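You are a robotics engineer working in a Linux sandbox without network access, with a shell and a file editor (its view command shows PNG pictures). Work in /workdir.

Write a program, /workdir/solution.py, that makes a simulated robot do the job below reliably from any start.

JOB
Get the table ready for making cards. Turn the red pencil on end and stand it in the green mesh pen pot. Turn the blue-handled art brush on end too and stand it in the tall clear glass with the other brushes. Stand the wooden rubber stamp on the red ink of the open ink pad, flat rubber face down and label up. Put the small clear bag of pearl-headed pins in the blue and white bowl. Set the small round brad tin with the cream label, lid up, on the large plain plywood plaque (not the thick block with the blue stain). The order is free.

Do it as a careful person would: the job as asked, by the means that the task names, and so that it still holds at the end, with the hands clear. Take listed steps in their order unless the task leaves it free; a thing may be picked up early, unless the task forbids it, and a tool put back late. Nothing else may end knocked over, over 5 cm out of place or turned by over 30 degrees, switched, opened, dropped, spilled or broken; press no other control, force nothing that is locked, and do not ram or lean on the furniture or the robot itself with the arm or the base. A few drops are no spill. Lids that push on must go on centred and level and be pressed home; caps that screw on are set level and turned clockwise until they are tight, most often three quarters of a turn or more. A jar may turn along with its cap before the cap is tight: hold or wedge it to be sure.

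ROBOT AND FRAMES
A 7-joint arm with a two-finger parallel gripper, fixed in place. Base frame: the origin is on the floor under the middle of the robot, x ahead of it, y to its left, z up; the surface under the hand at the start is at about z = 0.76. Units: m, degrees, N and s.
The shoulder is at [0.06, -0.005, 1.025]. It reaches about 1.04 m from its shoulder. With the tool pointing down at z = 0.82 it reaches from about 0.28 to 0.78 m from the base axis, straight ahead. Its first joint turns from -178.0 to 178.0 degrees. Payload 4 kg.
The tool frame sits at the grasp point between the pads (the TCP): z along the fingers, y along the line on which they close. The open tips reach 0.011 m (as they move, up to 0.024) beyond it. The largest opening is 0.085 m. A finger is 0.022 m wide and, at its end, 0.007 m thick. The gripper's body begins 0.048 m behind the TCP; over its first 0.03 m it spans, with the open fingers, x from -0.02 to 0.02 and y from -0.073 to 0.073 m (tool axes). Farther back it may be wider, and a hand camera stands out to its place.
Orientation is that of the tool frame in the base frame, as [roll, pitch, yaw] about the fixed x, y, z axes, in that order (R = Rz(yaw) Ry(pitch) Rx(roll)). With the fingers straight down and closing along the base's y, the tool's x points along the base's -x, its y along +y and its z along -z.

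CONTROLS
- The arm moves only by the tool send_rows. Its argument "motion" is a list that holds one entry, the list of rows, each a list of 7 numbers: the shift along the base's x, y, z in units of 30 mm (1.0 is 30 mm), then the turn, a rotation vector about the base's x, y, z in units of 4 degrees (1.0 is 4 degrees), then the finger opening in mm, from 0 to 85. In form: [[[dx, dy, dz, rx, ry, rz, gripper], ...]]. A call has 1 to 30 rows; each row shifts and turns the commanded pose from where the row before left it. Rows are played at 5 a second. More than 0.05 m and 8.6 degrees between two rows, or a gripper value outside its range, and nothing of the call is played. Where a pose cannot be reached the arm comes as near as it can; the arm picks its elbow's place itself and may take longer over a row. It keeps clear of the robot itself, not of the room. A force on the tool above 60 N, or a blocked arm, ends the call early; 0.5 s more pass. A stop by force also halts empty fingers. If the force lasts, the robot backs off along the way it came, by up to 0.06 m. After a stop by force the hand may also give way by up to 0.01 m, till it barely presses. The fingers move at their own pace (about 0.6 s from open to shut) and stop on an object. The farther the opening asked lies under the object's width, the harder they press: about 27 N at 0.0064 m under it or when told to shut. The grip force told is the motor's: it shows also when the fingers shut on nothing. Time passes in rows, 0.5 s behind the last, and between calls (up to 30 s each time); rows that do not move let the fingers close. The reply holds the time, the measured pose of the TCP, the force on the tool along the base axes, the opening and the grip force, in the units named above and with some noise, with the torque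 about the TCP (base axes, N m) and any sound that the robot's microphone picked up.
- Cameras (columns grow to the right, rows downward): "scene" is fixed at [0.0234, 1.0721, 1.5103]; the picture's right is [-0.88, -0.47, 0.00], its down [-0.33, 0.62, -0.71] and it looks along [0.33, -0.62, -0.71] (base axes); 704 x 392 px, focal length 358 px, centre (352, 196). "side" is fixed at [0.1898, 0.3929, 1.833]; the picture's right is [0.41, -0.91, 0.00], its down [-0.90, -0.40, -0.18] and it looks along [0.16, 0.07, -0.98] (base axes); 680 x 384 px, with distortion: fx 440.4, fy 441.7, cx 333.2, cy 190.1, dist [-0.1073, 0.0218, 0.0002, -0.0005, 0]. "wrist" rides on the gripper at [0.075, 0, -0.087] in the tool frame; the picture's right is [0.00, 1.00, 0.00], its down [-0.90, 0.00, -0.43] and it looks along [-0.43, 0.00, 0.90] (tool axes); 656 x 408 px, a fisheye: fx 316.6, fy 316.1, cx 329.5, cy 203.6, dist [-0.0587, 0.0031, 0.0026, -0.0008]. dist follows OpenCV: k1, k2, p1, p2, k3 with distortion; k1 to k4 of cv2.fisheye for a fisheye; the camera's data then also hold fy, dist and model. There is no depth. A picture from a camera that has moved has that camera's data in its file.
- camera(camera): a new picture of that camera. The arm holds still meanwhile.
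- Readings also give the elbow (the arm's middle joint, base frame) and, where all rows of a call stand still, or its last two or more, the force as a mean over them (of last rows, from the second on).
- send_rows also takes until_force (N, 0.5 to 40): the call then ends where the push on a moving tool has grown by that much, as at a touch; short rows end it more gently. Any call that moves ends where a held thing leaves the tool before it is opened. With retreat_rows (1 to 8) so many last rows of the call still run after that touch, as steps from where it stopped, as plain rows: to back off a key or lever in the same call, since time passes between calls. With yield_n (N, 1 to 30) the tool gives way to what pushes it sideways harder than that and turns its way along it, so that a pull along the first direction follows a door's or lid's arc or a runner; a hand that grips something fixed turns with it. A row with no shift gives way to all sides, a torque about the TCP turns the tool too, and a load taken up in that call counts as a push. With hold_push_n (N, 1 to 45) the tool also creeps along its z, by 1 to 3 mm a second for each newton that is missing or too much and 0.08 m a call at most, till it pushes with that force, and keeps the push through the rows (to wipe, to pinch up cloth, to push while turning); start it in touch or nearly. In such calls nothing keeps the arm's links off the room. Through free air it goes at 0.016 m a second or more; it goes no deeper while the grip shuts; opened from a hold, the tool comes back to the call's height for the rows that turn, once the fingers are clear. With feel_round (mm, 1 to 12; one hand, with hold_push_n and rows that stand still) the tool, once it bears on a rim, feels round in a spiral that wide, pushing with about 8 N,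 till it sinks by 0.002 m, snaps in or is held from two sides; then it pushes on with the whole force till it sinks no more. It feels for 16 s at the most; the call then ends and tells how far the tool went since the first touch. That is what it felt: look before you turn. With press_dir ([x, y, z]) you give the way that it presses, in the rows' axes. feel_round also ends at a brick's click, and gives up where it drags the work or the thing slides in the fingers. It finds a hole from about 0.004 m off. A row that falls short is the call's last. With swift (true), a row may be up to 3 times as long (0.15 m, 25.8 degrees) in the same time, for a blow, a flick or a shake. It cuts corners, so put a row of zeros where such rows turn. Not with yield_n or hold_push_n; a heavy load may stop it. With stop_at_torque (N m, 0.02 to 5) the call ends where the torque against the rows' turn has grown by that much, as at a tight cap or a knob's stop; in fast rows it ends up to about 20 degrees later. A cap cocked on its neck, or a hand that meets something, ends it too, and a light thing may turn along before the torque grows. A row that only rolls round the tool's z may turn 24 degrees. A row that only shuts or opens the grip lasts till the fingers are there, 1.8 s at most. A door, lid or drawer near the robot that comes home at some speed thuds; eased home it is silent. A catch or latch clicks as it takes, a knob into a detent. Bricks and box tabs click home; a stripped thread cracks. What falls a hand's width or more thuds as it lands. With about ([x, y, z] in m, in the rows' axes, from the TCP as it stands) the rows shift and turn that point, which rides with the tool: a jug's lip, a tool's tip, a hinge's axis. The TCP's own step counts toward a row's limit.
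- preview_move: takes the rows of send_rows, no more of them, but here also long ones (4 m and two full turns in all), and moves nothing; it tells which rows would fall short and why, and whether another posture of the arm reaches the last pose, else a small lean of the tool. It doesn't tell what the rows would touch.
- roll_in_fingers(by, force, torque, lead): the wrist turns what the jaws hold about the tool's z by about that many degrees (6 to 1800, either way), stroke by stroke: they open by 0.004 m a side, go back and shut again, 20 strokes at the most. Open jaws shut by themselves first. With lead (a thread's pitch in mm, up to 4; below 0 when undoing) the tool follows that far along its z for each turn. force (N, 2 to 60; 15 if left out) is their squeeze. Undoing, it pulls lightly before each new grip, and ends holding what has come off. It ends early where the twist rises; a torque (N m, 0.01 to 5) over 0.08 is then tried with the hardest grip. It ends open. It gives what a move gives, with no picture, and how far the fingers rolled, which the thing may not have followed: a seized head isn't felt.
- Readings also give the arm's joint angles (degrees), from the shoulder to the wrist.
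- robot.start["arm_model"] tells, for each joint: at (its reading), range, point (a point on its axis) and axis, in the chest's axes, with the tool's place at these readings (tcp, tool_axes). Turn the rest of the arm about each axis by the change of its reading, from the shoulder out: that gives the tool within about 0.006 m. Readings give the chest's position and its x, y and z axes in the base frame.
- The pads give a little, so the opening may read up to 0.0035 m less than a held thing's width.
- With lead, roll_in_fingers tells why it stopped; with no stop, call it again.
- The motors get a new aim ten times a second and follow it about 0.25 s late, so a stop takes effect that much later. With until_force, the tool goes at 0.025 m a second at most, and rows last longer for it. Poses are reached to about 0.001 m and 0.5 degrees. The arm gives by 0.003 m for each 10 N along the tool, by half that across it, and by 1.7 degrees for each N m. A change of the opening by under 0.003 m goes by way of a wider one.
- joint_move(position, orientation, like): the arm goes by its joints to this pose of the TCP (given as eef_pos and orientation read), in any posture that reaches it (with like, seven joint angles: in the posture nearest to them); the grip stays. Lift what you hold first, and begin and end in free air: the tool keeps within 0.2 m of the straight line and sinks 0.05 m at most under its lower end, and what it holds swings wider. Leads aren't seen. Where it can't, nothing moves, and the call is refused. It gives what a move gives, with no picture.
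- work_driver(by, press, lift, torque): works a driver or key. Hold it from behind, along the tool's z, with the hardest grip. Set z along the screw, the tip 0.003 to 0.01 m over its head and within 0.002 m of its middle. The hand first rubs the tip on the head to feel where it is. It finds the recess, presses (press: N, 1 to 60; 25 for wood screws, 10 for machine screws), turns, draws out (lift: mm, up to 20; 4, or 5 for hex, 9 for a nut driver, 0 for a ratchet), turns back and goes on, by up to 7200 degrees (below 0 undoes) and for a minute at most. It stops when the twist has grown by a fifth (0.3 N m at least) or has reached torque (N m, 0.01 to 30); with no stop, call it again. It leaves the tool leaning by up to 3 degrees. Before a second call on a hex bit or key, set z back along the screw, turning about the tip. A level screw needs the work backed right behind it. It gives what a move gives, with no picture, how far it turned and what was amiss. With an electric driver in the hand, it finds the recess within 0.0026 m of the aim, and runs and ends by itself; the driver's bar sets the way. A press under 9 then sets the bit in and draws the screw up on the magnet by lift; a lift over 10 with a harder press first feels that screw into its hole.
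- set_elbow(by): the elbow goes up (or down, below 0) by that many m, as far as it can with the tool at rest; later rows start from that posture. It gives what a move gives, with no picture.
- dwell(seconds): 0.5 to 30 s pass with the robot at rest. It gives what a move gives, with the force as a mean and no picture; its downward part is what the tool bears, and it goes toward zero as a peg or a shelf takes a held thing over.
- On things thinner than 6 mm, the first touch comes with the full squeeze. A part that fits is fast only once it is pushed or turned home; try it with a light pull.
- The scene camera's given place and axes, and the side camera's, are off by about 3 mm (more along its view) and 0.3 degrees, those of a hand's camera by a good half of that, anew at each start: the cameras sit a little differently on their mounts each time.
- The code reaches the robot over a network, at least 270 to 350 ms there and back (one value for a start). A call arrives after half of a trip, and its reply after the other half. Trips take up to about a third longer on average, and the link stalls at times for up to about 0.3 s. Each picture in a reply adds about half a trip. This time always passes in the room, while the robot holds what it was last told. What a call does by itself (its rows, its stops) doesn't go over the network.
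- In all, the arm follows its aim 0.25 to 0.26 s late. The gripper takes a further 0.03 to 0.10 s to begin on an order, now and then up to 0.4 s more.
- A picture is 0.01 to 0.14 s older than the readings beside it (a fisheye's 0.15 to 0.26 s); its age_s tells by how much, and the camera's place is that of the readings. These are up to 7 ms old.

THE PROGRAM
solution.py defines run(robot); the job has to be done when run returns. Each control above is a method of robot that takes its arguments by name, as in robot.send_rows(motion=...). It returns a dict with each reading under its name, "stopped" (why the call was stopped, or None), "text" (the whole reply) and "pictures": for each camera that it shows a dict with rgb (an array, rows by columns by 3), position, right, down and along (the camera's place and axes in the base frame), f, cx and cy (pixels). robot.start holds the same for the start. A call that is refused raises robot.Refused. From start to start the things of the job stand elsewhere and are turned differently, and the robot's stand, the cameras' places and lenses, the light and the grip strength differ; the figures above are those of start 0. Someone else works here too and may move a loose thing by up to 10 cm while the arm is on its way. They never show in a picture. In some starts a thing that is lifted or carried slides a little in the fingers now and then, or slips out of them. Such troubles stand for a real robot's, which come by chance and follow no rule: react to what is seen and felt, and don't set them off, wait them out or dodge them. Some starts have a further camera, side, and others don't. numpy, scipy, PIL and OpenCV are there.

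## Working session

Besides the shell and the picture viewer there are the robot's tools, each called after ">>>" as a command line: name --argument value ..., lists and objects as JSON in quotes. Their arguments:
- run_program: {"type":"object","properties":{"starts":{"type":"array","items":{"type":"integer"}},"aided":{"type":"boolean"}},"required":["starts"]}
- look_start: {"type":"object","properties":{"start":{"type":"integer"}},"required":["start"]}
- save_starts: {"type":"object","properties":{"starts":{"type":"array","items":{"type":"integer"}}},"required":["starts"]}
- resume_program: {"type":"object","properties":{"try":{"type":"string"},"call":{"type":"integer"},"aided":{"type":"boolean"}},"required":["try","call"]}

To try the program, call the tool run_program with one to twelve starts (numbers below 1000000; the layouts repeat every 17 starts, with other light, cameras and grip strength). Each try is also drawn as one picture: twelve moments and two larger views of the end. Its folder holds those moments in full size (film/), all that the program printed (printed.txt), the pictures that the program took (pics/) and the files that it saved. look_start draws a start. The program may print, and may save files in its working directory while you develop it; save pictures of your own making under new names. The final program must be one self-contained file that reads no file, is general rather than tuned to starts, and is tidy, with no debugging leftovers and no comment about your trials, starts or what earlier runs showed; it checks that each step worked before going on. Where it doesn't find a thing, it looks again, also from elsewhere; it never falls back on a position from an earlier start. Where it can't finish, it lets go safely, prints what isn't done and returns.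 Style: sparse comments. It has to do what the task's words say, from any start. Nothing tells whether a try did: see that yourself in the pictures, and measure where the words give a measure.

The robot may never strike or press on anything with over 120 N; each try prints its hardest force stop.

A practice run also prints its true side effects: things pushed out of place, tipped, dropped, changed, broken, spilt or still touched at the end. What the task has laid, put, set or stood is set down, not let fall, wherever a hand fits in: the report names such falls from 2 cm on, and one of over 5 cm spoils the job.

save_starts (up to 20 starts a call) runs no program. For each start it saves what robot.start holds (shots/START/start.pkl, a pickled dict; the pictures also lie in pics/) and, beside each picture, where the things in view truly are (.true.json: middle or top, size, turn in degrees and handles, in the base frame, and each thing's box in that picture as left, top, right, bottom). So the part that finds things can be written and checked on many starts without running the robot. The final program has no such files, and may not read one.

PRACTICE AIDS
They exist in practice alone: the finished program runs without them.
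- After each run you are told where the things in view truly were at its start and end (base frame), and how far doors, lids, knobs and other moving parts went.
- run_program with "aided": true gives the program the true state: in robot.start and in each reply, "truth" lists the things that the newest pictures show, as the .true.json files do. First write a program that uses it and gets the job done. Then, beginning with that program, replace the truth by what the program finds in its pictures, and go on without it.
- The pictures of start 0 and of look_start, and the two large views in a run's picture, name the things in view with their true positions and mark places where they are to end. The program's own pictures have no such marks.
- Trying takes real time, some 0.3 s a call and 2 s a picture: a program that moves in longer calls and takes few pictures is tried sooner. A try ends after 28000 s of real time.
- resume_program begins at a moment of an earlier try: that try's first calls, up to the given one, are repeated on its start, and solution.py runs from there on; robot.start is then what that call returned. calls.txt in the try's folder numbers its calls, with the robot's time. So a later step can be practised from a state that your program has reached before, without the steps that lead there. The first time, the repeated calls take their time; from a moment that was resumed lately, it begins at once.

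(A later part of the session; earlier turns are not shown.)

>>> run_program --starts '[341,342,343,344,345,346,347,348,349,350,351,352]'

```text
start 341: the program ran to its end; ended at 467 s after 257 calls; force stops 0; side effects: none; picture: runs/027_start341/film.png
truly, at the start (base frame, m): pencil middle [0.249, 0.319, 0.764], turned 161.0 degrees; pen pot middle [0.463, 0.382, 0.809], turned 179.0 degrees; art brush middle [0.394, 0.182, 0.765], turned 85.0 degrees; tall glass middle [0.53, 0.155, 0.835], turned -138.0 degrees; rubber stamp middle [0.635, 0.406, 0.774], turned 28.0 degrees; ink pad top [0.762, 0.323, 0.774], turned -58.0 degrees; bag of pearl pins middle [0.494, 0.523, 0.783], turned 30.0 degrees; cereal bowl middle [0.406, 0.78, 0.79], turned -169.0 degrees; round brad tin middle [0.606, 0.522, 0.769], turned -138.0 degrees; plywood plaque middle [0.213, 0.427, 0.764], turned 86.0 degrees; art brush middle [0.519, 0.137, 0.886], turned -120.0 degrees; art brush middle [0.531, 0.133, 0.886], turned -89.0 degrees; art brush middle [0.55, 0.153, 0.884], turned -44.0 degrees; cream mount board middle [0.5, 0.05, 0.761], turned -81.0 degrees
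truly, at the end (base frame, m): pencil middle [0.476, 0.41, 0.85], turned 62.0 degrees; pen pot middle [0.463, 0.381, 0.809], turned 179.0 degrees; art brush middle [0.523, 0.175, 0.886], turned 102.0 degrees; tall glass middle [0.53, 0.155, 0.835], turned -138.0 degrees; rubber stamp middle [0.76, 0.321, 0.788], turned -58.0 degrees; ink pad top [0.763, 0.323, 0.774], turned -58.0 degrees; bag of pearl pins middle [0.406, 0.781, 0.804], turned -29.0 degrees; cereal bowl middle [0.406, 0.78, 0.79], turned -169.0 degrees; round brad tin middle [0.213, 0.426, 0.778], turned -111.0 degrees; plywood plaque middle [0.213, 0.427, 0.764], turned 86.0 degrees; ink pad middle [0.793, 0.342, 0.768], turned -58.0 degrees; art brush middle [0.55, 0.153, 0.884], turned -44.0 degrees; yarn pompom middle [0.804, 0.522, 0.917], turned -91.0 degrees; art brush middle [0.531, 0.133, 0.886], turned -89.0 degrees; mount board gift tag middle [0.78, 0.17, 0.761], turned -62.0 degrees; art brush middle [0.519, 0.137, 0.886], turned -120.0 degrees
truly, parts that move: right chest handle turns from -50 (shut) to 78 (open) degrees: 70 at the start, 70 to 70 on the way, 70 at the end; right chest buckle turns from 170 (shut) to 0 (open) degrees: 22 at the start, 22 to 22 on the way, 22 at the end; charm organiser right clip turns from 0 (shut) to 100 (open) degrees: -0 at the start, -0 to -0 on the way, -0 at the end
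[52] DBG 19 [   0.417    0.349    1.045 -144.558  -42.3      0.3  ] [   0.4      0.332    1.044 -144.4    -42.1      0.5  ] [ -59.  -10.  -98.  120.  -17.   17. -173.] ["rm can: row 19 (row 19: the arm would meet the robot's body; short by 0.023 m and 0.0 degrees)"]
[67] All five things are in their places.

start 342: the program ran to its end; ended at 447 s after 244 calls; force stops 0; side effects: none; picture: runs/027_start342/film.png
truly, at the start (base frame, m): pencil middle [0.294, 0.394, 0.764], turned -28.0 degrees; pen pot middle [0.448, 0.391, 0.809], turned -117.0 degrees; art brush middle [0.303, 0.161, 0.765], turned -80.0 degrees; tall glass middle [0.537, 0.112, 0.835], turned 9.0 degrees; rubber stamp middle [0.441, 0.209, 0.774], turned 2.0 degrees; ink pad top [0.613, 0.295, 0.774], turned -135.0 degrees; bag of pearl pins middle [0.463, 0.573, 0.783], turned -80.0 degrees; cereal bowl middle [0.381, 0.771, 0.79], turned 63.0 degrees; round brad tin middle [0.606, 0.472, 0.769], turned -138.0 degrees; plywood plaque middle [0.369, 0.538, 0.764], turned -94.0 degrees; art brush middle [0.521, 0.124, 0.884], turned 103.0 degrees; art brush middle [0.548, 0.13, 0.886], turned 58.0 degrees; art brush middle [0.556, 0.121, 0.886], turned 27.0 degrees
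truly, at the end (base frame, m): pencil middle [0.463, 0.419, 0.849], turned -106.0 degrees; pen pot middle [0.448, 0.391, 0.809], turned -117.0 degrees; art brush middle [0.526, 0.094, 0.885], turned -122.0 degrees; tall glass middle [0.537, 0.112, 0.835], turned 9.0 degrees; rubber stamp middle [0.615, 0.295, 0.788], turned -135.0 degrees; ink pad top [0.614, 0.295, 0.774], turned -135.0 degrees; bag of pearl pins middle [0.38, 0.77, 0.804], turned -27.0 degrees; cereal bowl middle [0.381, 0.771, 0.79], turned 63.0 degrees; round brad tin middle [0.37, 0.536, 0.778], turned -118.0 degrees; plywood plaque middle [0.369, 0.538, 0.764], turned -94.0 degrees; art brush middle [0.548, 0.13, 0.886], turned 58.0 degrees; art brush middle [0.556, 0.121, 0.886], turned 27.0 degrees; art brush middle [0.521, 0.124, 0.884], turned 103.0 degrees; ink pad middle [0.639, 0.269, 0.768], turned -135.0 degrees; single brad card middle [0.703, 0.468, 0.762], turned -81.0 degrees; yarn pompom middle [0.803, 0.472, 0.917], turned -91.0 degrees
truly, parts that move: charm organiser right clip turns from 0 (shut) to 100 (open) degrees: -0 at the start, -0 to -0 on the way, -0 at the end; charm organiser left clip turns from 0 (shut) to 100 (open) degrees: -0 at the start, -0 to -0 on the way, -0 at the end
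[8] stamp: things have been moved
[51] DBG 19 [   0.405    0.359    1.047 -142.751  -41.7      0.1  ] [   0.396    0.35     1.051 -142.6    -41.6      0.1  ] [ -61.  -11. -100.  118.  -21.   20. -169.] ["rm can: row 19 (row 19: the arm would meet the robot's body; short by 0.015 m and 0.0 degrees)"]
[66] All five things are in their places.

start 343: the program ran to its end; ended at 591 s after 355 calls; force stops 0; side effects: none; picture: runs/027_start343/film.png
truly, at the start (base frame, m): pencil middle [0.297, -0.148, 0.764], turned 99.0 degrees; pen pot middle [0.681, -0.045, 0.809], turned 2.0 degrees; art brush middle [0.506, 0.014, 0.765], turned -19.0 degrees; tall glass middle [0.806, -0.108, 0.835], turned 5.0 degrees; rubber stamp middle [0.587, -0.087, 0.774], turned -34.0 degrees; ink pad top [0.81, 0.07, 0.774], turned -179.0 degrees; bag of pearl pins middle [0.441, 0.273, 0.783], turned 173.0 degrees; cereal bowl middle [0.421, 0.63, 0.79], turned 2.0 degrees; round brad tin middle [0.706, 0.221, 0.769], turned -138.0 degrees; plywood plaque middle [0.461, 0.408, 0.764], turned -122.0 degrees; cream mount board middle [0.6, -0.25, 0.761], turned -81.0 degrees; grey mount board middle [0.695, -0.25, 0.761], turned -97.0 degrees
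truly, at the end (base frame, m): pencil middle [0.712, -0.048, 0.849], turned 171.0 degrees; pen pot middle [0.681, -0.045, 0.809], turned 2.0 degrees; art brush middle [0.797, -0.128, 0.886], turned -117.0 degrees; tall glass middle [0.806, -0.108, 0.835], turned 5.0 degrees; rubber stamp middle [0.81, 0.07, 0.788], turned -180.0 degrees; ink pad top [0.81, 0.071, 0.774], turned -179.0 degrees; bag of pearl pins middle [0.42, 0.63, 0.804], turned -35.0 degrees; cereal bowl middle [0.421, 0.63, 0.79], turned 3.0 degrees; round brad tin middle [0.461, 0.405, 0.778], turned -111.0 degrees; plywood plaque middle [0.461, 0.408, 0.764], turned -122.0 degrees; art brush middle [0.791, -0.095, 0.884], turned 99.0 degrees; art brush middle [0.819, -0.091, 0.886], turned 54.0 degrees; art brush middle [0.825, -0.1, 0.886], turned 23.0 degrees; ink pad middle [0.81, 0.035, 0.768], turned -179.0 degrees; yarn pompom middle [0.904, 0.221, 0.917], turned -91.0 degrees; right chest handle middle [0.955, 0.2, 0.895], turned to 70.0 degrees (shut -50.0, open 78.0)
truly, parts that move: charm organiser left clip turns from 0 (shut) to 100 (open) degrees: -0 at the start, -0 to -0 on the way, -0 at the end; charm organiser right clip turns from 0 (shut) to 100 (open) degrees: -0 at the start, -0 to -0 on the way, -0 at the end; charm organiser lid turns from 0 (shut) to 165 (open) degrees: -0 at the start, -0 to -0 on the way, -0 at the end; right chest buckle turns from 170 (shut) to 0 (open) degrees: 22 at the start, 22 to 22 on the way, 22 at the end; right chest handle turns from -50 (shut) to 78 (open) degrees: 70 at the start, 70 to 70 on the way, 70 at the end; press lever turns from 0 (shut) to 95 (open) degrees: -0 at the start, -0 to -0 on the way, -0 at the end
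[14] stamp: the stamp is not seen where it was
[52] brush: not found: glass
[100] All five things are in their places.

start 344: the program ran to its end; ended at 986 s after 557 calls; force stops 0; side effects: none; picture: runs/027_start344/film.png
truly, at the start (base frame, m): pencil middle [0.394, 0.301, 0.764], turned 78.0 degrees; pen pot middle [0.49, 0.306, 0.809], turned -93.0 degrees; art brush middle [0.318, 0.285, 0.765], turned 84.0 degrees; tall glass middle [0.516, 0.131, 0.835], turned -82.0 degrees; rubber stamp middle [0.47, 0.22, 0.774], turned -90.0 degrees; ink pad top [0.676, 0.279, 0.774], turned 93.0 degrees; bag of pearl pins middle [0.485, 0.437, 0.783], turned 115.0 degrees; cereal bowl middle [0.386, 0.697, 0.79], turned 166.0 degrees; round brad tin middle [0.606, 0.472, 0.769], turned -138.0 degrees; plywood plaque middle [0.236, 0.52, 0.764], turned -79.0 degrees
truly, at the end (base frame, m): pencil middle [0.512, 0.327, 0.85], turned 53.0 degrees; pen pot middle [0.49, 0.306, 0.809], turned -93.0 degrees; art brush middle [0.497, 0.138, 0.885], turned 159.0 degrees; tall glass middle [0.516, 0.131, 0.835], turned -82.0 degrees; rubber stamp middle [0.676, 0.277, 0.788], turned 93.0 degrees; ink pad top [0.676, 0.279, 0.774], turned 93.0 degrees; bag of pearl pins middle [0.386, 0.696, 0.804], turned -26.0 degrees; cereal bowl middle [0.386, 0.697, 0.79], turned 166.0 degrees; round brad tin middle [0.236, 0.519, 0.778], turned -107.0 degrees; plywood plaque middle [0.236, 0.52, 0.764], turned -79.0 degrees; art brush middle [0.529, 0.146, 0.884], turned 13.0 degrees; art brush middle [0.534, 0.119, 0.886], turned -33.0 degrees; art brush middle [0.525, 0.112, 0.886], turned -64.0 degrees; ink pad middle [0.641, 0.277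, 0.768], turned 93.0 degrees; yarn pompom middle [0.804, 0.472, 0.917], turned -91.0 degrees; mount board gift tag middle [0.78, 0.12, 0.761], turned -62.0 degrees
truly, parts that move: charm organiser right clip turns from 0 (shut) to 100 (open) degrees: -0 at the start, -0 to -0 on the way, -0 at the end; right chest handle turns from -50 (shut) to 78 (open) degrees: 70 at the start, 70 to 70 on the way, 70 at the end
[59] pencil: a move was stopped (stopped in row 2: the arm was blocked (arm near the robot's body); the commanded pose is now the measured one)
[63] pencil: a move was stopped (stopped in row 2: the arm was blocked (arm near the robot's body); the commanded pose is now the measured one)
[67] pencil: a move was stopped (stopped in row 2: the arm was blocked (arm near the robot's body); the commanded pose is now the measured one)
[77] pencil: a move was stopped (stopped in row 2: the arm was blocked (arm near the robot's body); the commanded pose is now the measured one)
[81] pencil: a move was stopped (stopped in row 2: the arm was blocked (arm near the robot's body); the commanded pose is now the measured one)
[85] pencil: a move was stopped (stopped in row 2: the arm was blocked (arm near the robot's body); the commanded pose is now the measured one)
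[94] pencil: a move was stopped (stopped in row 2: the arm was blocked (arm near the robot's body); the commanded pose is now the measured one)
[98] pencil: a move was stopped (stopped in row 2: the arm was blocked (arm near the robot's body); the commanded pose is now the measured one)
[107] pencil: a move was stopped (stopped in row 7: the held thing left the tool; the commanded pose is now the measured one)
[116] pencil: things have been moved
[121] DBG 3 [   0.474    0.298    1.048 -152.694  -42.       0.2  ] [   0.454    0.287    1.048 -152.4    -42.       0.3  ] [ -72.  -12. -101.  118.  -23.   18. -167.] ["rm can: row 2 (row 2: the arm would meet the robot's body; short by 0.01 m and 0.0 degrees)"]
[121] DBG 3 [   0.474    0.298    1.048 -152.694  -42.       0.2  ] [   0.453    0.287    1.048 -152.4    -42.1      0.3  ] [ -72.  -12. -101.  118.  -23.   18. -167.] ["rm can: row 2 (row 2: the arm would meet the robot's body; short by 0.012 m and 0.0 degrees)"]
[121] pencil: the arm fell short
[121] pencil: a move was stopped (stopped in row 7: the arm was blocked (arm near the robot's body); the commanded pose is now the measured one)
[146] All five things are in their places.

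start 345: the program ran to its end; ended at 488 s after 270 calls; force stops 0; side effects: none; picture: runs/027_start345/film.png
truly, at the start (base frame, m): pencil middle [0.241, 0.18, 0.764], turned 57.0 degrees; pen pot middle [0.443, 0.402, 0.809], turned 40.0 degrees; art brush middle [0.354, 0.451, 0.765], turned 98.0 degrees; tall glass middle [0.607, 0.176, 0.835], turned -158.0 degrees; rubber stamp middle [0.498, 0.211, 0.774], turned -78.0 degrees; ink pad top [0.632, 0.314, 0.774], turned -82.0 degrees; bag of pearl pins middle [0.491, 0.559, 0.783], turned -78.0 degrees; cereal bowl middle [0.248, 0.882, 0.79], turned -175.0 degrees; round brad tin middle [0.606, 0.522, 0.769], turned -138.0 degrees; plywood plaque middle [0.271, 0.705, 0.764], turned 124.0 degrees
truly, at the end (base frame, m): pencil middle [0.467, 0.423, 0.85], turned 31.0 degrees; pen pot middle [0.443, 0.402, 0.809], turned 40.0 degrees; art brush middle [0.606, 0.197, 0.885], turned 92.0 degrees; tall glass middle [0.607, 0.176, 0.835], turned -158.0 degrees; rubber stamp middle [0.632, 0.315, 0.788], turned -81.0 degrees; ink pad top [0.632, 0.314, 0.774], turned -81.0 degrees; bag of pearl pins middle [0.247, 0.883, 0.804], turned -13.0 degrees; cereal bowl middle [0.249, 0.881, 0.79], turned -175.0 degrees; round brad tin middle [0.27, 0.706, 0.778], turned -109.0 degrees; plywood plaque middle [0.271, 0.705, 0.764], turned 124.0 degrees; art brush middle [0.591, 0.163, 0.886], turned -140.0 degrees; art brush middle [0.625, 0.167, 0.884], turned -64.0 degrees; art brush middle [0.6, 0.155, 0.886], turned -109.0 degrees; ink pad middle [0.668, 0.319, 0.768], turned -81.0 degrees; yarn pompom middle [0.804, 0.522, 0.917], turned -91.0 degrees; single brad card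 middle [0.703, 0.518, 0.762], turned -81.0 degrees
truly, parts that move: charm organiser right clip turns from 0 (shut) to 100 (open) degrees: -0 at the start, -0 to -0 on the way, -0 at the end; charm organiser left clip turns from 0 (shut) to 100 (open) degrees: -0 at the start, -0 to -0 on the way, -0 at the end
[24] bag: things have been moved
[70] All five things are in their places.

start 346: the program ran to its end; ended at 517 s after 279 calls; force stops 0; side effects: none; picture: runs/027_start346/film.png
truly, at the start (base frame, m): pencil middle [0.216, 0.191, 0.764], turned 85.0 degrees; pen pot middle [0.47, 0.41, 0.809], turned -90.0 degrees; art brush middle [0.29, 0.389, 0.765], turned 13.0 degrees; tall glass middle [0.655, 0.153, 0.835], turned -161.0 degrees; rubber stamp middle [0.443, 0.312, 0.774], turned 63.0 degrees; ink pad top [0.618, 0.271, 0.774], turned -41.0 degrees; bag of pearl pins middle [0.441, 0.561, 0.783], turned 144.0 degrees; cereal bowl middle [0.368, 0.838, 0.79], turned -48.0 degrees; round brad tin middle [0.606, 0.522, 0.769], turned -138.0 degrees; plywood plaque middle [0.229, 0.532, 0.764], turned 103.0 degrees
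truly, at the end (base frame, m): pencil middle [0.496, 0.431, 0.85], turned 42.0 degrees; pen pot middle [0.471, 0.411, 0.809], turned -89.0 degrees; art brush middle [0.657, 0.173, 0.885], turned 87.0 degrees; tall glass middle [0.655, 0.153, 0.835], turned -161.0 degrees; rubber stamp middle [0.618, 0.273, 0.788], turned -41.0 degrees; ink pad top [0.619, 0.272, 0.774], turned -41.0 degrees; bag of pearl pins middle [0.369, 0.837, 0.804], turned 159.0 degrees; cereal bowl middle [0.369, 0.836, 0.79], turned -48.0 degrees; round brad tin middle [0.23, 0.531, 0.778], turned -110.0 degrees; plywood plaque middle [0.229, 0.532, 0.764], turned 103.0 degrees; art brush middle [0.638, 0.14, 0.886], turned -143.0 degrees; art brush middle [0.647, 0.133, 0.886], turned -112.0 degrees; art brush middle [0.673, 0.143, 0.884], turned -67.0 degrees; ink pad middle [0.642, 0.299, 0.768], turned -41.0 degrees; grey mount board middle [0.595, 0.05, 0.761], turned -97.0 degrees; cream mount board middle [0.5, 0.05, 0.761], turned -81.0 degrees
truly, parts that move: charm organiser right clip turns from 0 (shut) to 100 (open) degrees: -0 at the start, -0 to -0 on the way, -0 at the end; charm organiser left clip turns from 0 (shut) to 100 (open) degrees: -0 at the start, -0 to -0 on the way, -0 at the end; press lever turns from 0 (shut) to 95 (open) degrees: -0 at the start, -0 to -0 on the way, -0 at the end
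[37] brush: the brush has slipped out of the fingers
[74] All five things are in their places.

start 347: the program ran to its end; ended at 439 s after 249 calls; force stops 0; side effects: none; picture: runs/027_start347/film.png
truly, at the start (base frame, m): pencil middle [0.36, 0.457, 0.764], turned 172.0 degrees; pen pot middle [0.533, 0.357, 0.809], turned -119.0 degrees; art brush middle [0.388, 0.192, 0.765], turned 120.0 degrees; tall glass middle [0.706, 0.161, 0.835], turned -64.0 degrees; rubber stamp middle [0.506, 0.224, 0.774], turned -159.0 degrees; ink pad top [0.805, 0.397, 0.774], turned -170.0 degrees; bag of pearl pins middle [0.458, 0.533, 0.783], turned -124.0 degrees; cereal bowl middle [0.297, 0.866, 0.79], turned 87.0 degrees; round brad tin middle [0.656, 0.522, 0.769], turned -138.0 degrees; plywood plaque middle [0.441, 0.674, 0.764], turned 65.0 degrees; art brush middle [0.713, 0.179, 0.884], turned 30.0 degrees; art brush middle [0.72, 0.146, 0.886], turned -46.0 degrees; art brush middle [0.727, 0.155, 0.886], turned -15.0 degrees; cream mount board middle [0.55, 0.05, 0.761], turned -81.0 degrees
truly, at the end (base frame, m): pencil middle [0.559, 0.375, 0.849], turned 39.0 degrees; pen pot middle [0.533, 0.357, 0.809], turned -119.0 degrees; art brush middle [0.685, 0.159, 0.885], turned -172.0 degrees; tall glass middle [0.706, 0.161, 0.835], turned -64.0 degrees; rubber stamp middle [0.805, 0.398, 0.788], turned -170.0 degrees; ink pad top [0.805, 0.397, 0.774], turned -170.0 degrees; bag of pearl pins middle [0.298, 0.868, 0.804], turned -18.0 degrees; cereal bowl middle [0.297, 0.865, 0.79], turned 86.0 degrees; round brad tin middle [0.441, 0.672, 0.778], turned -119.0 degrees; plywood plaque middle [0.441, 0.674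, 0.764], turned 65.0 degrees; yarn pompom middle [0.854, 0.522, 0.917], turned -91.0 degrees; ink pad middle [0.812, 0.362, 0.768], turned -170.0 degrees; art brush middle [0.713, 0.179, 0.884], turned 30.0 degrees; right chest handle middle [0.905, 0.5, 0.895], turned to 70.0 degrees (shut -50.0, open 78.0); art brush middle [0.727, 0.155, 0.886], turned -15.0 degrees; right chest buckle middle [0.833, 0.532, 0.812], turned to 22.0 degrees (shut 170.0, open 0.0)
truly, parts that move: right chest buckle turns from 170 (shut) to 0 (open) degrees: 22 at the start, 22 to 22 on the way, 22 at the end; right chest handle turns from -50 (shut) to 78 (open) degrees: 70 at the start, 70 to 70 on the way, 70 at the end; charm organiser right clip turns from 0 (shut) to 100 (open) degrees: -0 at the start, -0 to -0 on the way, -0 at the end; charm organiser left clip turns from 0 (shut) to 100 (open) degrees: -0 at the start, -0 to -0 on the way, -0 at the end; press lever turns from 0 (shut) to 95 (open) degrees: -0 at the start, -0 to -0 on the way, -0 at the end; right lid strap turns from 0 (shut) to -100 (open) degrees: 88 at the start, 88 to 88 on the way, 88 at the end
[69] All five things are in their places.

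start 348: the program ran to its end; ended at 447 s after 224 calls; force stops 0; side effects: none; picture: runs/027_start348/film.png
truly, at the start (base frame, m): pencil middle [0.296, 0.193, 0.764], turned -117.0 degrees; pen pot middle [0.493, 0.244, 0.809], turned 91.0 degrees; art brush middle [0.394, 0.212, 0.765], turned -97.0 degrees; tall glass middle [0.619, 0.107, 0.835], turned 105.0 degrees; rubber stamp middle [0.479, 0.105, 0.774], turned 94.0 degrees; ink pad top [0.649, 0.222, 0.774], turned -94.0 degrees; bag of pearl pins middle [0.599, 0.368, 0.783], turned 159.0 degrees; cereal bowl middle [0.26, 0.756, 0.79], turned 147.0 degrees; round brad tin middle [0.606, 0.472, 0.769], turned -138.0 degrees; plywood plaque middle [0.275, 0.505, 0.764], turned -170.0 degrees
truly, at the end (base frame, m): pencil middle [0.518, 0.264, 0.85], turned -141.0 degrees; pen pot middle [0.493, 0.244, 0.809], turned 91.0 degrees; art brush middle [0.637, 0.097, 0.885], turned -42.0 degrees; tall glass middle [0.619, 0.107, 0.835], turned 105.0 degrees; rubber stamp middle [0.649, 0.222, 0.788], turned -88.0 degrees; ink pad top [0.649, 0.222, 0.774], turned -94.0 degrees; bag of pearl pins middle [0.26, 0.756, 0.804], turned 165.0 degrees; cereal bowl middle [0.26, 0.756, 0.79], turned 146.0 degrees; round brad tin middle [0.275, 0.503, 0.778], turned -112.0 degrees; plywood plaque middle [0.275, 0.505, 0.764], turned -170.0 degrees; art brush middle [0.608, 0.125, 0.886], turned 123.0 degrees; art brush middle [0.6, 0.116, 0.886], turned 154.0 degrees; art brush middle [0.608, 0.09, 0.884], turned -161.0 degrees; ink pad middle [0.685, 0.219, 0.768], turned -94.0 degrees; mount board gift tag middle [0.78, 0.12, 0.761], turned -62.0 degrees; yarn pompom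 middle [0.804, 0.472, 0.917], turned -91.0 degrees
truly, parts that move: right chest buckle turns from 170 (shut) to 0 (open) degrees: 22 at the start, 22 to 22 on the way, 22 at the end; charm organiser right clip turns from 0 (shut) to 100 (open) degrees: -0 at the start, -0 to -0 on the way, -0 at the end; charm organiser left clip turns from 0 (shut) to 100 (open) degrees: -0 at the start, -0 to -0 on the way, -0 at the end; press lever turns from 0 (shut) to 95 (open) degrees: -0 at the start, -0 to -0 on the way, -0 at the end
[63] All five things are in their places.

start 349: the program ran to its end; ended at 659 s after 356 calls; force stops 0; side effects: none; picture: runs/027_start349/film.png
truly, at the start (base frame, m): pencil middle [0.285, 0.442, 0.764], turned 152.0 degrees; pen pot middle [0.579, 0.441, 0.809], turned 169.0 degrees; art brush middle [0.458, 0.313, 0.765], turned 83.0 degrees; tall glass middle [0.725, 0.232, 0.835], turned -129.0 degrees; rubber stamp middle [0.527, 0.26, 0.774], turned -150.0 degrees; ink pad top [0.831, 0.347, 0.774], turned 91.0 degrees; bag of pearl pins middle [0.459, 0.629, 0.783], turned 33.0 degrees; cereal bowl middle [0.339, 0.78, 0.79], turned -17.0 degrees; round brad tin middle [0.656, 0.572, 0.769], turned -138.0 degrees; plywood plaque middle [0.3, 0.594, 0.764], turned 36.0 degrees
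truly, at the end (base frame, m): pencil middle [0.604, 0.459, 0.849], turned -146.0 degrees; pen pot middle [0.579, 0.441, 0.809], turned 169.0 degrees; art brush middle [0.714, 0.249, 0.885], turned 123.0 degrees; tall glass middle [0.725, 0.232, 0.835], turned -129.0 degrees; rubber stamp middle [0.834, 0.345, 0.788], turned 79.0 degrees; ink pad top [0.832, 0.347, 0.774], turned 90.0 degrees; bag of pearl pins middle [0.34, 0.781, 0.804], turned -21.0 degrees; cereal bowl middle [0.339, 0.78, 0.79], turned -17.0 degrees; round brad tin middle [0.3, 0.593, 0.778], turned -113.0 degrees; plywood plaque middle [0.3, 0.594, 0.764], turned 36.0 degrees; art brush middle [0.745, 0.233, 0.884], turned -35.0 degrees; art brush middle [0.729, 0.211, 0.886], turned -80.0 degrees; art brush middle [0.717, 0.212, 0.886], turned -111.0 degrees; ink pad middle [0.796, 0.347, 0.768], turned 90.0 degrees; yarn pompom middle [0.854, 0.572, 0.917], turned -91.0 degrees; right chest handle middle [0.905, 0.55, 0.895], turned to 70.0 degrees (shut -50.0, open 78.0)
truly, parts that move: charm organiser right clip turns from 0 (shut) to 100 (open) degrees: -0 at the start, -0 to -0 on the way, -0 at the end; right chest handle turns from -50 (shut) to 78 (open) degrees: 70 at the start, 70 to 70 on the way, 70 at the end
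[37] brush: the brush has slipped out of the fingers
[41] DBG refused it found no way there; nothing moved
[44] brush: a move was stopped (stopped in row 2: the held thing left the tool; the commanded pose is now the measured one)
[74] pencil: a move was stopped (stopped in row 1: the held thing left the tool; the commanded pose is now the measured one)
[96] All five things are in their places.

start 350: the program ran to its end; ended at 654 s after 327 calls; force stops 0; side effects: none; picture: runs/027_start350/film.png
truly, at the start (base frame, m): pencil middle [0.218, 0.503, 0.764], turned -97.0 degrees; pen pot middle [0.536, 0.444, 0.809], turned 103.0 degrees; art brush middle [0.328, 0.384, 0.765], turned 72.0 degrees; tall glass middle [0.656, 0.259, 0.835], turned -127.0 degrees; rubber stamp middle [0.523, 0.34, 0.774], turned -76.0 degrees; ink pad top [0.673, 0.426, 0.774], turned -87.0 degrees; bag of pearl pins middle [0.43, 0.464, 0.783], turned -58.0 degrees; cereal bowl middle [0.3, 0.799, 0.79], turned 94.0 degrees; round brad tin middle [0.606, 0.572, 0.769], turned -138.0 degrees; plywood plaque middle [0.379, 0.639, 0.764], turned 9.0 degrees
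truly, at the end (base frame, m): pencil middle [0.559, 0.465, 0.849], turned 47.0 degrees; pen pot middle [0.536, 0.444, 0.809], turned 103.0 degrees; art brush middle [0.646, 0.275, 0.884], turned 125.0 degrees; tall glass middle [0.656, 0.259, 0.835], turned -127.0 degrees; rubber stamp middle [0.672, 0.424, 0.788], turned -87.0 degrees; ink pad top [0.673, 0.426, 0.774], turned -87.0 degrees; bag of pearl pins middle [0.3, 0.8, 0.804], turned -20.0 degrees; cereal bowl middle [0.3, 0.799, 0.79], turned 94.0 degrees; round brad tin middle [0.378, 0.638, 0.778], turned -121.0 degrees; plywood plaque middle [0.379, 0.639, 0.764], turned 9.0 degrees; art brush middle [0.676, 0.261, 0.884], turned -33.0 degrees; ink pad middle [0.709, 0.428, 0.768], turned -87.0 degrees; art brush middle [0.649, 0.239, 0.886], turned -109.0 degrees; art brush middle [0.661, 0.238, 0.886], turned -78.0 degrees; yarn pompom middle [0.804, 0.572, 0.917], turned -91.0 degrees; single brad card middle [0.703, 0.568, 0.762], turned -81.0 degrees
truly, parts that move: charm organiser right clip turns from 0 (shut) to 100 (open) degrees: -0 at the start, -0 to -0 on the way, -0 at the end
[41] brush: a move was stopped (stopped in row 1: the held thing left the tool; the commanded pose is now the measured one)
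[82] All five things are in their places.

start 351: the program ran to its end; ended at 536 s after 283 calls; force stops 0; side effects: none; picture: runs/027_start351/film.png
truly, at the start (base frame, m): pencil middle [0.293, 0.147, 0.764], turned -3.0 degrees; pen pot middle [0.52, 0.41, 0.809], turned -90.0 degrees; art brush middle [0.349, 0.281, 0.765], turned -80.0 degrees; tall glass middle [0.605, 0.18, 0.835], turned 64.0 degrees; rubber stamp middle [0.493, 0.264, 0.774], turned 38.0 degrees; ink pad top [0.713, 0.334, 0.774], turned 88.0 degrees; bag of pearl pins middle [0.48, 0.505, 0.783], turned 108.0 degrees; cereal bowl middle [0.332, 0.766, 0.79], turned 73.0 degrees; round brad tin middle [0.656, 0.522, 0.769], turned -138.0 degrees; plywood plaque middle [0.306, 0.524, 0.764], turned -122.0 degrees
truly, at the end (base frame, m): pencil middle [0.544, 0.43, 0.85], turned 38.0 degrees; pen pot middle [0.52, 0.41, 0.809], turned -90.0 degrees; art brush middle [0.614, 0.161, 0.885], turned -69.0 degrees; tall glass middle [0.605, 0.18, 0.835], turned 64.0 degrees; rubber stamp middle [0.715, 0.333, 0.788], turned 88.0 degrees; ink pad top [0.714, 0.335, 0.774], turned 88.0 degrees; bag of pearl pins middle [0.332, 0.769, 0.804], turned -23.0 degrees; cereal bowl middle [0.332, 0.766, 0.79], turned 73.0 degrees; round brad tin middle [0.305, 0.522, 0.778], turned -115.0 degrees; plywood plaque middle [0.306, 0.524, 0.764], turned -122.0 degrees; art brush middle [0.608, 0.201, 0.886], turned 82.0 degrees; art brush middle [0.596, 0.2, 0.886], turned 113.0 degrees; art brush middle [0.586, 0.174, 0.884], turned 158.0 degrees; ink pad middle [0.678, 0.336, 0.768], turned 88.0 degrees; yarn pompom middle [0.854, 0.522, 0.917], turned -91.0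 degrees; mount board gift tag middle [0.83, 0.17, 0.761], turned -62.0 degrees
truly, parts that move: charm organiser right clip turns from 0 (shut) to 100 (open) degrees: -0 at the start, -0 to -0 on the way, -0 at the end
[8] stamp: the stamp is not seen where it was
[75] All five things are in their places.

start 352: the program ran to its end; ended at 437 s after 244 calls; force stops 0; side effects: none; picture: runs/027_start352/film.png
truly, at the start (base frame, m): pencil middle [0.278, 0.171, 0.764], turned -106.0 degrees; pen pot middle [0.535, 0.406, 0.809], turned 162.0 degrees; art brush middle [0.467, 0.295, 0.765], turned 3.0 degrees; tall glass middle [0.677, 0.106, 0.835], turned 180.0 degrees; rubber stamp middle [0.556, 0.191, 0.774], turned 50.0 degrees; ink pad top [0.804, 0.25, 0.774], turned -12.0 degrees; bag of pearl pins middle [0.516, 0.612, 0.783], turned 130.0 degrees; cereal bowl middle [0.319, 0.619, 0.79], turned -19.0 degrees; round brad tin middle [0.656, 0.472, 0.769], turned -138.0 degrees; plywood plaque middle [0.423, 0.458, 0.764], turned 99.0 degrees
truly, at the end (base frame, m): pencil middle [0.559, 0.426, 0.849], turned -143.0 degrees; pen pot middle [0.535, 0.406, 0.809], turned 162.0 degrees; art brush middle [0.684, 0.126, 0.886], turned 61.0 degrees; tall glass middle [0.677, 0.106, 0.835], turned 180.0 degrees; rubber stamp middle [0.804, 0.247, 0.788], turned -11.0 degrees; ink pad top [0.804, 0.25, 0.774], turned -12.0 degrees; bag of pearl pins middle [0.321, 0.621, 0.804], turned 154.0 degrees; cereal bowl middle [0.32, 0.619, 0.79], turned -19.0 degrees; round brad tin middle [0.425, 0.457, 0.778], turned -140.0 degrees; plywood plaque middle [0.423, 0.458, 0.764], turned 99.0 degrees; art brush middle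 [0.69, 0.091, 0.884], turned -86.0 degrees; art brush middle [0.657, 0.1, 0.886], turned -162.0 degrees; art brush middle [0.663, 0.089, 0.886], turned -131.0 degrees; ink pad middle [0.811, 0.285, 0.768], turned -12.0 degrees; mount board gift tag middle [0.83, 0.12, 0.761], turned -62.0 degrees; leather tag middle [0.9, 0.155, 0.761], turned -12.0 degrees
truly, parts that move: charm organiser right clip turns from 0 (shut) to 100 (open) degrees: -0 at the start, -0 to -0 on the way, -0 at the end
[67] All five things are in their places.
```

```bash
cd /workdir; ls; wc -l src/*; cat build.sh; ls runs | tail -15
```

```text
build.sh
build_aided.sh
camtrue.pkl
data.py
dbg.py
dev.txt
ev.py
final_v1.py
layouts.py
mock.py
mont.py
pics
runs
shots
solution.py
src
src_bak1
src_bak2
src_bak3
src_bak4
src_bak5
src_bak6
src_bak7
start0
sub.py
t1.py
t10.py
t11.py
t12.py
t13.py
t14.py
t15.py
t16.py
t17.py
t18.py
t19.py
t2.py
t20.py
t21.py
t22.py
t23.py
t24.py
t25.py
t26.py
t27.py
t28.py
t29.py
t3.py
t30.py
t31.py
t32.py
t33.py
t34.py
t35.py
t36.py
t37.py
t38.py
t39.py
t4.py
t40.py
t41.py
t42.py
t43.py
t44.py
t45.py
t46.py
t47.py
t48.py
t49.py
t5.py
t50.py
t51.py
t52.py
t53.py
t54.py
t55.py
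t6.py
t60.py
t61.py
t62.py
t63.py
t64.py
t65.py
t66.py
t67.py
t68.py
t6b.py
t7.py
t8.py
t9.py
v
vis.py
  377 src/a_geometry.py
  143 src/b_view.py
  445 src/c_eyes.py
  123 src/c_things.py
   89 src/d_pilot.py
  182 src/e_plan.py
  476 src/f_job.py
   25 src/x_dev.py
   32 src/x_fallen_probe.py
    8 src/x_probe.py
   44 src/x_truth_eyes.py
 1944 total
#!/bin/bash
# build.sh dev | final
cd /workdir
F="src/a_geometry.py src/b_view.py src/c_things.py src/c_eyes.py src/d_pilot.py src/e_plan.py src/f_job.py"
if [ "$1" = dev ]; then cat $F src/x_dev.py > solution.py; else cat $F | grep -v '# dev$' > solution.py; fi
python3 -c "import solution" && wc -l solution.py && date
026_start331
026_start334
026_start339
027_start341
027_start342
027_start343
027_start344
027_start345
027_start346
027_start347
027_start348
027_start349
027_start350
027_start351
027_start352
```

```bash
cd /workdir; cat src/d_pilot.py
```

```text
# ---------------------------------------------------------------- moving

class Pilot:
    """Moves the hand and keeps the latest readings."""

    def __init__(self, robot):
        self.robot = robot
        self.arm = Arm(robot.start)
        self.aim = OPEN
        self.note(robot.start)

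    def note(self, reply):
        if "eef_pos" in reply:
            matrix = Rotation.from_euler("xyz", reply["orientation"], degrees=True).as_matrix()
            self.pose = pose_of(reply["eef_pos"], matrix)
            self.width = reply["grip_width"]
            self.force, self.time = np.array(reply["ft_force"]), reply.get('time_s')  # dev
            self.q = np.radians(reply["joint angles"])
        return reply.get("stopped")

    def rows(self, poses):
        poses = np.vstack([self.pose, poses])
        matrices = axes(poses)
        turns = Rotation.from_matrix(matrices[1:] @ np.swapaxes(matrices[:-1], 1, 2)).as_rotvec(degrees=True)
        return np.column_stack([np.diff(poses[:, :3], axis=0) / 0.03, turns / 4,
                                np.full(len(turns), 1000 * self.aim)]).tolist()

    def play(self, poses, **options):
        """Follows the poses; returns why it stopped early, if it did."""
        for part in np.array_split(poses, -(-len(poses) // 30)):
            reply = self.robot.send_rows(motion=[self.rows(part)], **options)
            stopped = self.note(reply)
            if stopped:
                return stopped
            if "out of reach" in reply["text"] or np.linalg.norm(self.pose[:3] - part[-1, :3]) > 0.02:
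                print('DBG', len(part), part[-1].round(3), self.pose.round(3), np.degrees(self.q).round(), [l[40:] for l in reply['text'].splitlines() if 'out of' in l])  # dev
                raise FellShort("the arm fell short")
        return None

    def near(self, goal):
        goal = np.array(goal, float)
        goal[3] = self.pose[3] + wrap(goal[3] - self.pose[3])
        return goal

    def follow(self, poses):
        stopped = self.play(poses)
        if stopped:
            raise Trouble(f"a move was stopped ({stopped})")

    def move(self, *goals, step=0.03, turn=6.0):
        self.follow(sampled([self.pose] + [self.near(goal) for goal in goals], step, turn))

    def feel(self, goal, force=4.0, step=0.004):
        """Moves toward the goal until something is touched, and tells whether it was."""
        stopped = self.play(sampled([self.pose, self.near(goal)], step, 3.0), until_force=force)
        if stopped: print('     feel:', stopped, (self.pose - self.near(goal))[:3].round(4), self.force)  # dev
        return bool(stopped)

    def land(self, goal, force):
        """Lowers the hand till it touches near the goal; returns how far above the goal that was, or None."""
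        touched = (self.feel(shifted(goal, 0.005 * UP), force + 1)
                   or self.feel(shifted(goal, -0.014 * UP), force, 0.0012))
        return self.pose[2] - goal[2] if touched else None

    def fingers(self, width, rows=1):
        aims = np.linspace(self.width, width, rows + 1)[1:]
        self.aim = width
        self.note(self.robot.send_rows(motion=[[[0, 0, 0, 0, 0, 0, 1000 * min(w, OPEN)] for w in aims]]))

    def reaches(self, waypoints):
        poses = sampled([self.pose] + list(waypoints), 0.12, 25.0)
        try:
            return "fall short" not in self.robot.preview_move(motion=[self.rows(poses)])["text"]
        except self.robot.Refused:
            return False

    def jump(self, pose, q):
        orientation = Rotation.from_matrix(axes(pose)).as_euler("xyz", degrees=True)
        try:
            stopped = self.note(self.robot.joint_move(position=pose[:3].tolist(), orientation=orientation.tolist(),
                                                      like=np.degrees(q).tolist()))
        except self.robot.Refused:
            print('DBG refused', sys.exc_info()[1])  # dev
            return False
        if stopped:
            raise Trouble(f"a move was stopped ({stopped})")
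        return True
```

```bash
cd /workdir; cat src/e_plan.py
```

```text
# ---------------------------------------------------------------- choosing grips and ways to set down

GRIP_STATION = {"brush": 0.069, "pencil": 0.054}
BAG_GRIP = {"bag": (0, 0.013, 0.01), "bag on its back": (0, -0.012, 0.022), "bag on its face": (0, -0.009, 0.006)}


@dataclass
class Option:
    """A chain of poses that leads from free air to a grip or a release."""
    poses: np.ndarray
    opening: float
    cost: float
    width: float = 0.0

    def __post_init__(self):
        self.poses[:, 3] = self.poses[0, 3] + wrap(self.poses[:, 3] - self.poses[0, 3])


def above(pose, back=0.045, up=0.045):
    return shifted(pose, up * UP - back * axes(pose)[:, 2])


def approach(pose):
    return np.array([above(pose), above(pose, 0.015, 0.015), pose])


def viewpoint(camera, head, tilt):
    return pose_with(CAMERA, np.array(camera, float), head, tilt)


def viewpoints(thing, tall):
    """The places to look at a thing from close by; those from which `tall` points hide it cost more."""
    height = {"glass": 0.45, "pot": 0.34}.get(thing.name, 0.29 if thing.name in LENGTH else 0.26)
    options = []
    for back, turn, more in product((0.13, 0.19) if thing.name == "glass" else (-0.03, 0.02, 0.08, 0.14, 0.2),
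                                    (0, -45, 45), (0, 0.07, 0.14)):
        head, middle = outward(thing.at) + turn, thing.at + HEIGHT[thing.name] * UP
        camera = thing.at - back * level(head) + (height + more) * UP
        tilt = 16 + np.degrees(np.arctan2(back, camera[2] - middle[2]))
        hidden = tall.gaps(line(middle, camera)).min() < 0.02
        options.append(Option(viewpoint(camera, head, tilt)[None], OPEN,
                              8 * abs(back - 0.02) + abs(turn) / 70 + 10 * more + 2 * hidden))
    return options


def grip_at(point, head, tilt, width, opening, cost):
    """A grip whose lowest finger corner comes to the height of `point`, with the pads astride it."""
    sin, cos = np.sin(np.radians(tilt)), np.cos(np.radians(tilt))
    if width < 0.02:
        local = np.array([-0.011 * np.clip(tilt / 20, -1, 1), 0, tip_reach(width)])
        rise = (0.011 - abs(local[0])) * abs(sin)
    else:
        local = np.array([-0.004 * sin, 0, tip_reach(width) - 0.009])
        rise = 0.009 * cos + (0.011 - abs(local[0])) * abs(sin)
    pose = pose_with(local, point + rise * UP, head, tilt)
    return Option(approach(pose), opening, cost, width)


def rolling_grips(thing):
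    """Grips at a steep slant, with which the hand can roll a fallen stamp toward its y."""
    width, options = np.ptp(SHAPE[thing.form][:, 0]), []
    for turn, tilt in ((90, 52), (90, 58), (-90, -32), (-90, -38)):
        pose = pose_with((tip_reach(width) - 0.002) * UP, thing.at + middle_of(thing.form), thing.yaw + turn, tilt)
        options.append(Option(approach(pose), min(OPEN, width + 0.026), 0, width))
    return options


def pinches(thing):
    """Where the pads can take a thing: point, head, width, opening, cost, and how far off the point they may be."""
    name, at, yaw = thing.name, thing.at, thing.yaw
    if name == "stamp":
        (length, width, _), low = np.ptp(SHAPE[thing.form], axis=0), at + 2 * middle_of(thing.form) - 0.021 * UP
        return [(low, yaw + 90 * k, length, min(OPEN, length + 0.026), 1, 0.008) if k % 2 else
                (low, yaw + 90 * k, width, width + 0.026, 0, length / 2 - 0.009) for k in range(4)]
    if name == "tin":
        return [(at + 0.005 * UP, outward(at) + turn, 0.071, OPEN, abs(turn) / 60, 0) for turn in range(-90, 91, 15)]
    if name == "bag":
        ends, slope = thing.place(np.array([BAG_GRIP[thing.form], (0, 0.008, 0.003)]))
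        return [(ends, yaw + 90 * k, 0.06, OPEN, 0, 0.012) if k % 2 else (slope, yaw + 90 * k, 0.043, 0.078, 3, 0.02)
                for k in range(4) if k % 2 or thing.form == name]
    return [(at + 0.001 * UP, yaw + turn, 0.008, 0.03, 0, LENGTH[name] / 2 - 0.02) for turn in (0, 180)]


def grips(thing, flat=False):
    """The ways to take a thing; `flat` ones only serve to lay it down elsewhere."""
    name, yaw = thing.name, thing.yaw
    if thing.form in ROLLED and not flat:
        return rolling_grips(thing)
    if name not in LENGTH:
        return [grip_at(point, head, tilt, width, opening, cost + abs(tilt - 15) / 40)
                for point, head, width, opening, cost, _ in pinches(thing) for tilt in (0, 8, 15, 22, 30, 38, 46)]
    if flat:
        return [grip_at(thing.place(np.array([station, 0, 0.001])), yaw + turn, tilt, 0.008, 0.03,
                        20 * abs(station - 0.01) + tilt / 30)
                for station in (-0.035, -0.01, 0.01, 0.035) for turn in (0, 180) for tilt in (0, 20, 35)]
    ends, best = ((1,), 55) if name == "brush" else ((1, -1), 48)
    return [grip_at(thing.place(np.array([end * GRIP_STATION[name], 0, 0.001])), yaw + 90 + 90 * end, best + more,
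                    0.008, 0.03, abs(more) / 10 + 0.2 * (end > 0)) for end in ends for more in (-6, -3, 0, 4)]


def cramped_grips(thing):
    """Grips off the middle, high up and at any slant, to get a thing out of a tight spot."""
    rises = (0,) if thing.name in LENGTH else (0, 0.012)
    return [grip_at(point + off * level(head) + rise * UP, head, tilt, width, min(opening, width + 0.018),
                    cost / 3 + 0.5 * abs(off) / (play or 1) + 60 * rise + abs(tilt - 15) / 80)
            for point, head, width, opening, cost, play in pinches(thing)
            for off, rise, tilt in product(np.unique(np.linspace(-play, play, 7)), rises, range(-30, 60, 8))]


def upright(ahead, lean, top):
    """A rod's frame: on end with its end `top` up, leaning by the level vector `lean` (radians)."""
    x = top * unit(UP + lean)
    y = unit(np.cross(x, level(ahead)))
    return np.column_stack([x, y, np.cross(x, y)])


def top_end(hold):
    return 1.0 if hold.matrix[0, 0] + hold.matrix[2, 0] < 0 else -1.0


def foot_of(hold):
    return np.array([-top_end(hold) * LENGTH[hold.name] / 2, 0, HEIGHT[hold.name] / 2])


def free_side(glass):
    """The level direction in which the mouth of the glass is farthest from the brushes in it."""
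    standing = glass.contents[glass.contents[:, 2] > 0.13]
    if not len(standing):
        return -level(outward(glass.at))
    sides = level(np.arange(0, 360, 10.0))
    gaps = np.linalg.norm(0.018 * sides[:, None, :2] - standing[:, :2], axis=2)
    return sides[np.argmax(gaps.min(1) + 0.3 * gaps.mean(1))]


def standings(hold, holder):
    """The ways to stand a held rod in its holder, where it ends leaning lightly toward the rim.

    The hand turns about the rod on the way down, so that it can end beside what stands there already.
    """
    top, foot, options = top_end(hold), foot_of(hold), []
    glass = holder.name == "glass"
    free, height = free_side(holder), HEIGHT[holder.name]
    for turn in range(-120, 121, 8):
        first, last = outward(holder.at) + np.clip(turn, -48, 48), outward(holder.at) + turn
        side, offset, lean = (free, 0.006, 0.09) if glass else (level(last), 0.021, 0.1)
        stages = ((0.006, height + 0.028, first, 0), (0.006, 0.55 * height, last, 0),
                  (offset, FLOOR[holder.name], last, lean))
        mouth, inside, down = (hold.pose_for(foot, holder.at + out * side + z * UP, upright(ahead, slope * side, top))
                               for out, z, ahead, slope in stages)
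        entries = [0.1 * UP, *(0.05 * level(first + np.array([180, 90, -90])))] if glass else [0.01 * UP]
        for entry in entries:
            porch = shifted(mouth, entry)
            gate = shifted(porch, -(0.06 if glass else 0.04) * level(first))
            options.append(Option(np.array([gate, porch, mouth, inside, down]), hold.width + 0.016,
                                  abs(turn) / 160 + 3 * entry[2]))
    return options


def settings(hold, spot, yaws, cost=0.0, tips=(0,)):
    """The ways to set a held thing down level at a spot, or tipped by a few degrees about the jaws' line."""
    options = []
    for yaw in yaws:
        for tip in tips:
            pose = hold.pose_for(np.zeros(3), spot, spin(yaw))
            pose = pose_with(hold.at, spot + abs(tip) * 0.0004 * UP, pose[3], pose[4] + tip, pose[5])
            hover = shifted(above(pose, 0.02, 0.055), -0.03 * (hold.name != "bag") * level(pose[3]))
            options.append(Option(np.array([hover, above(pose, 0.003, 0.02), pose]), min(OPEN, hold.width + 0.016),
                                  cost + abs(tip) / 20 + abs(wrap(pose[3] - outward(spot))) / 120))
    return options


def placings(hold, target):
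    if hold.name in LENGTH:
        return standings(hold, target)
    spot = target.at + FLOOR[target.name] * UP
    if hold.name == "stamp":
        return [option for skew in (0, -6, 6, -12, 12)
                for option in settings(hold, spot, target.yaw + skew + np.array([0, 180]), abs(skew) / 8)]
    ahead = outward(spot) - bearing(hold.matrix[0])
    return settings(hold, spot, ahead + np.arange(-75, 76, 15), tips=(0, -12, 12, 24) if hold.name == "bag" else (0,))
```

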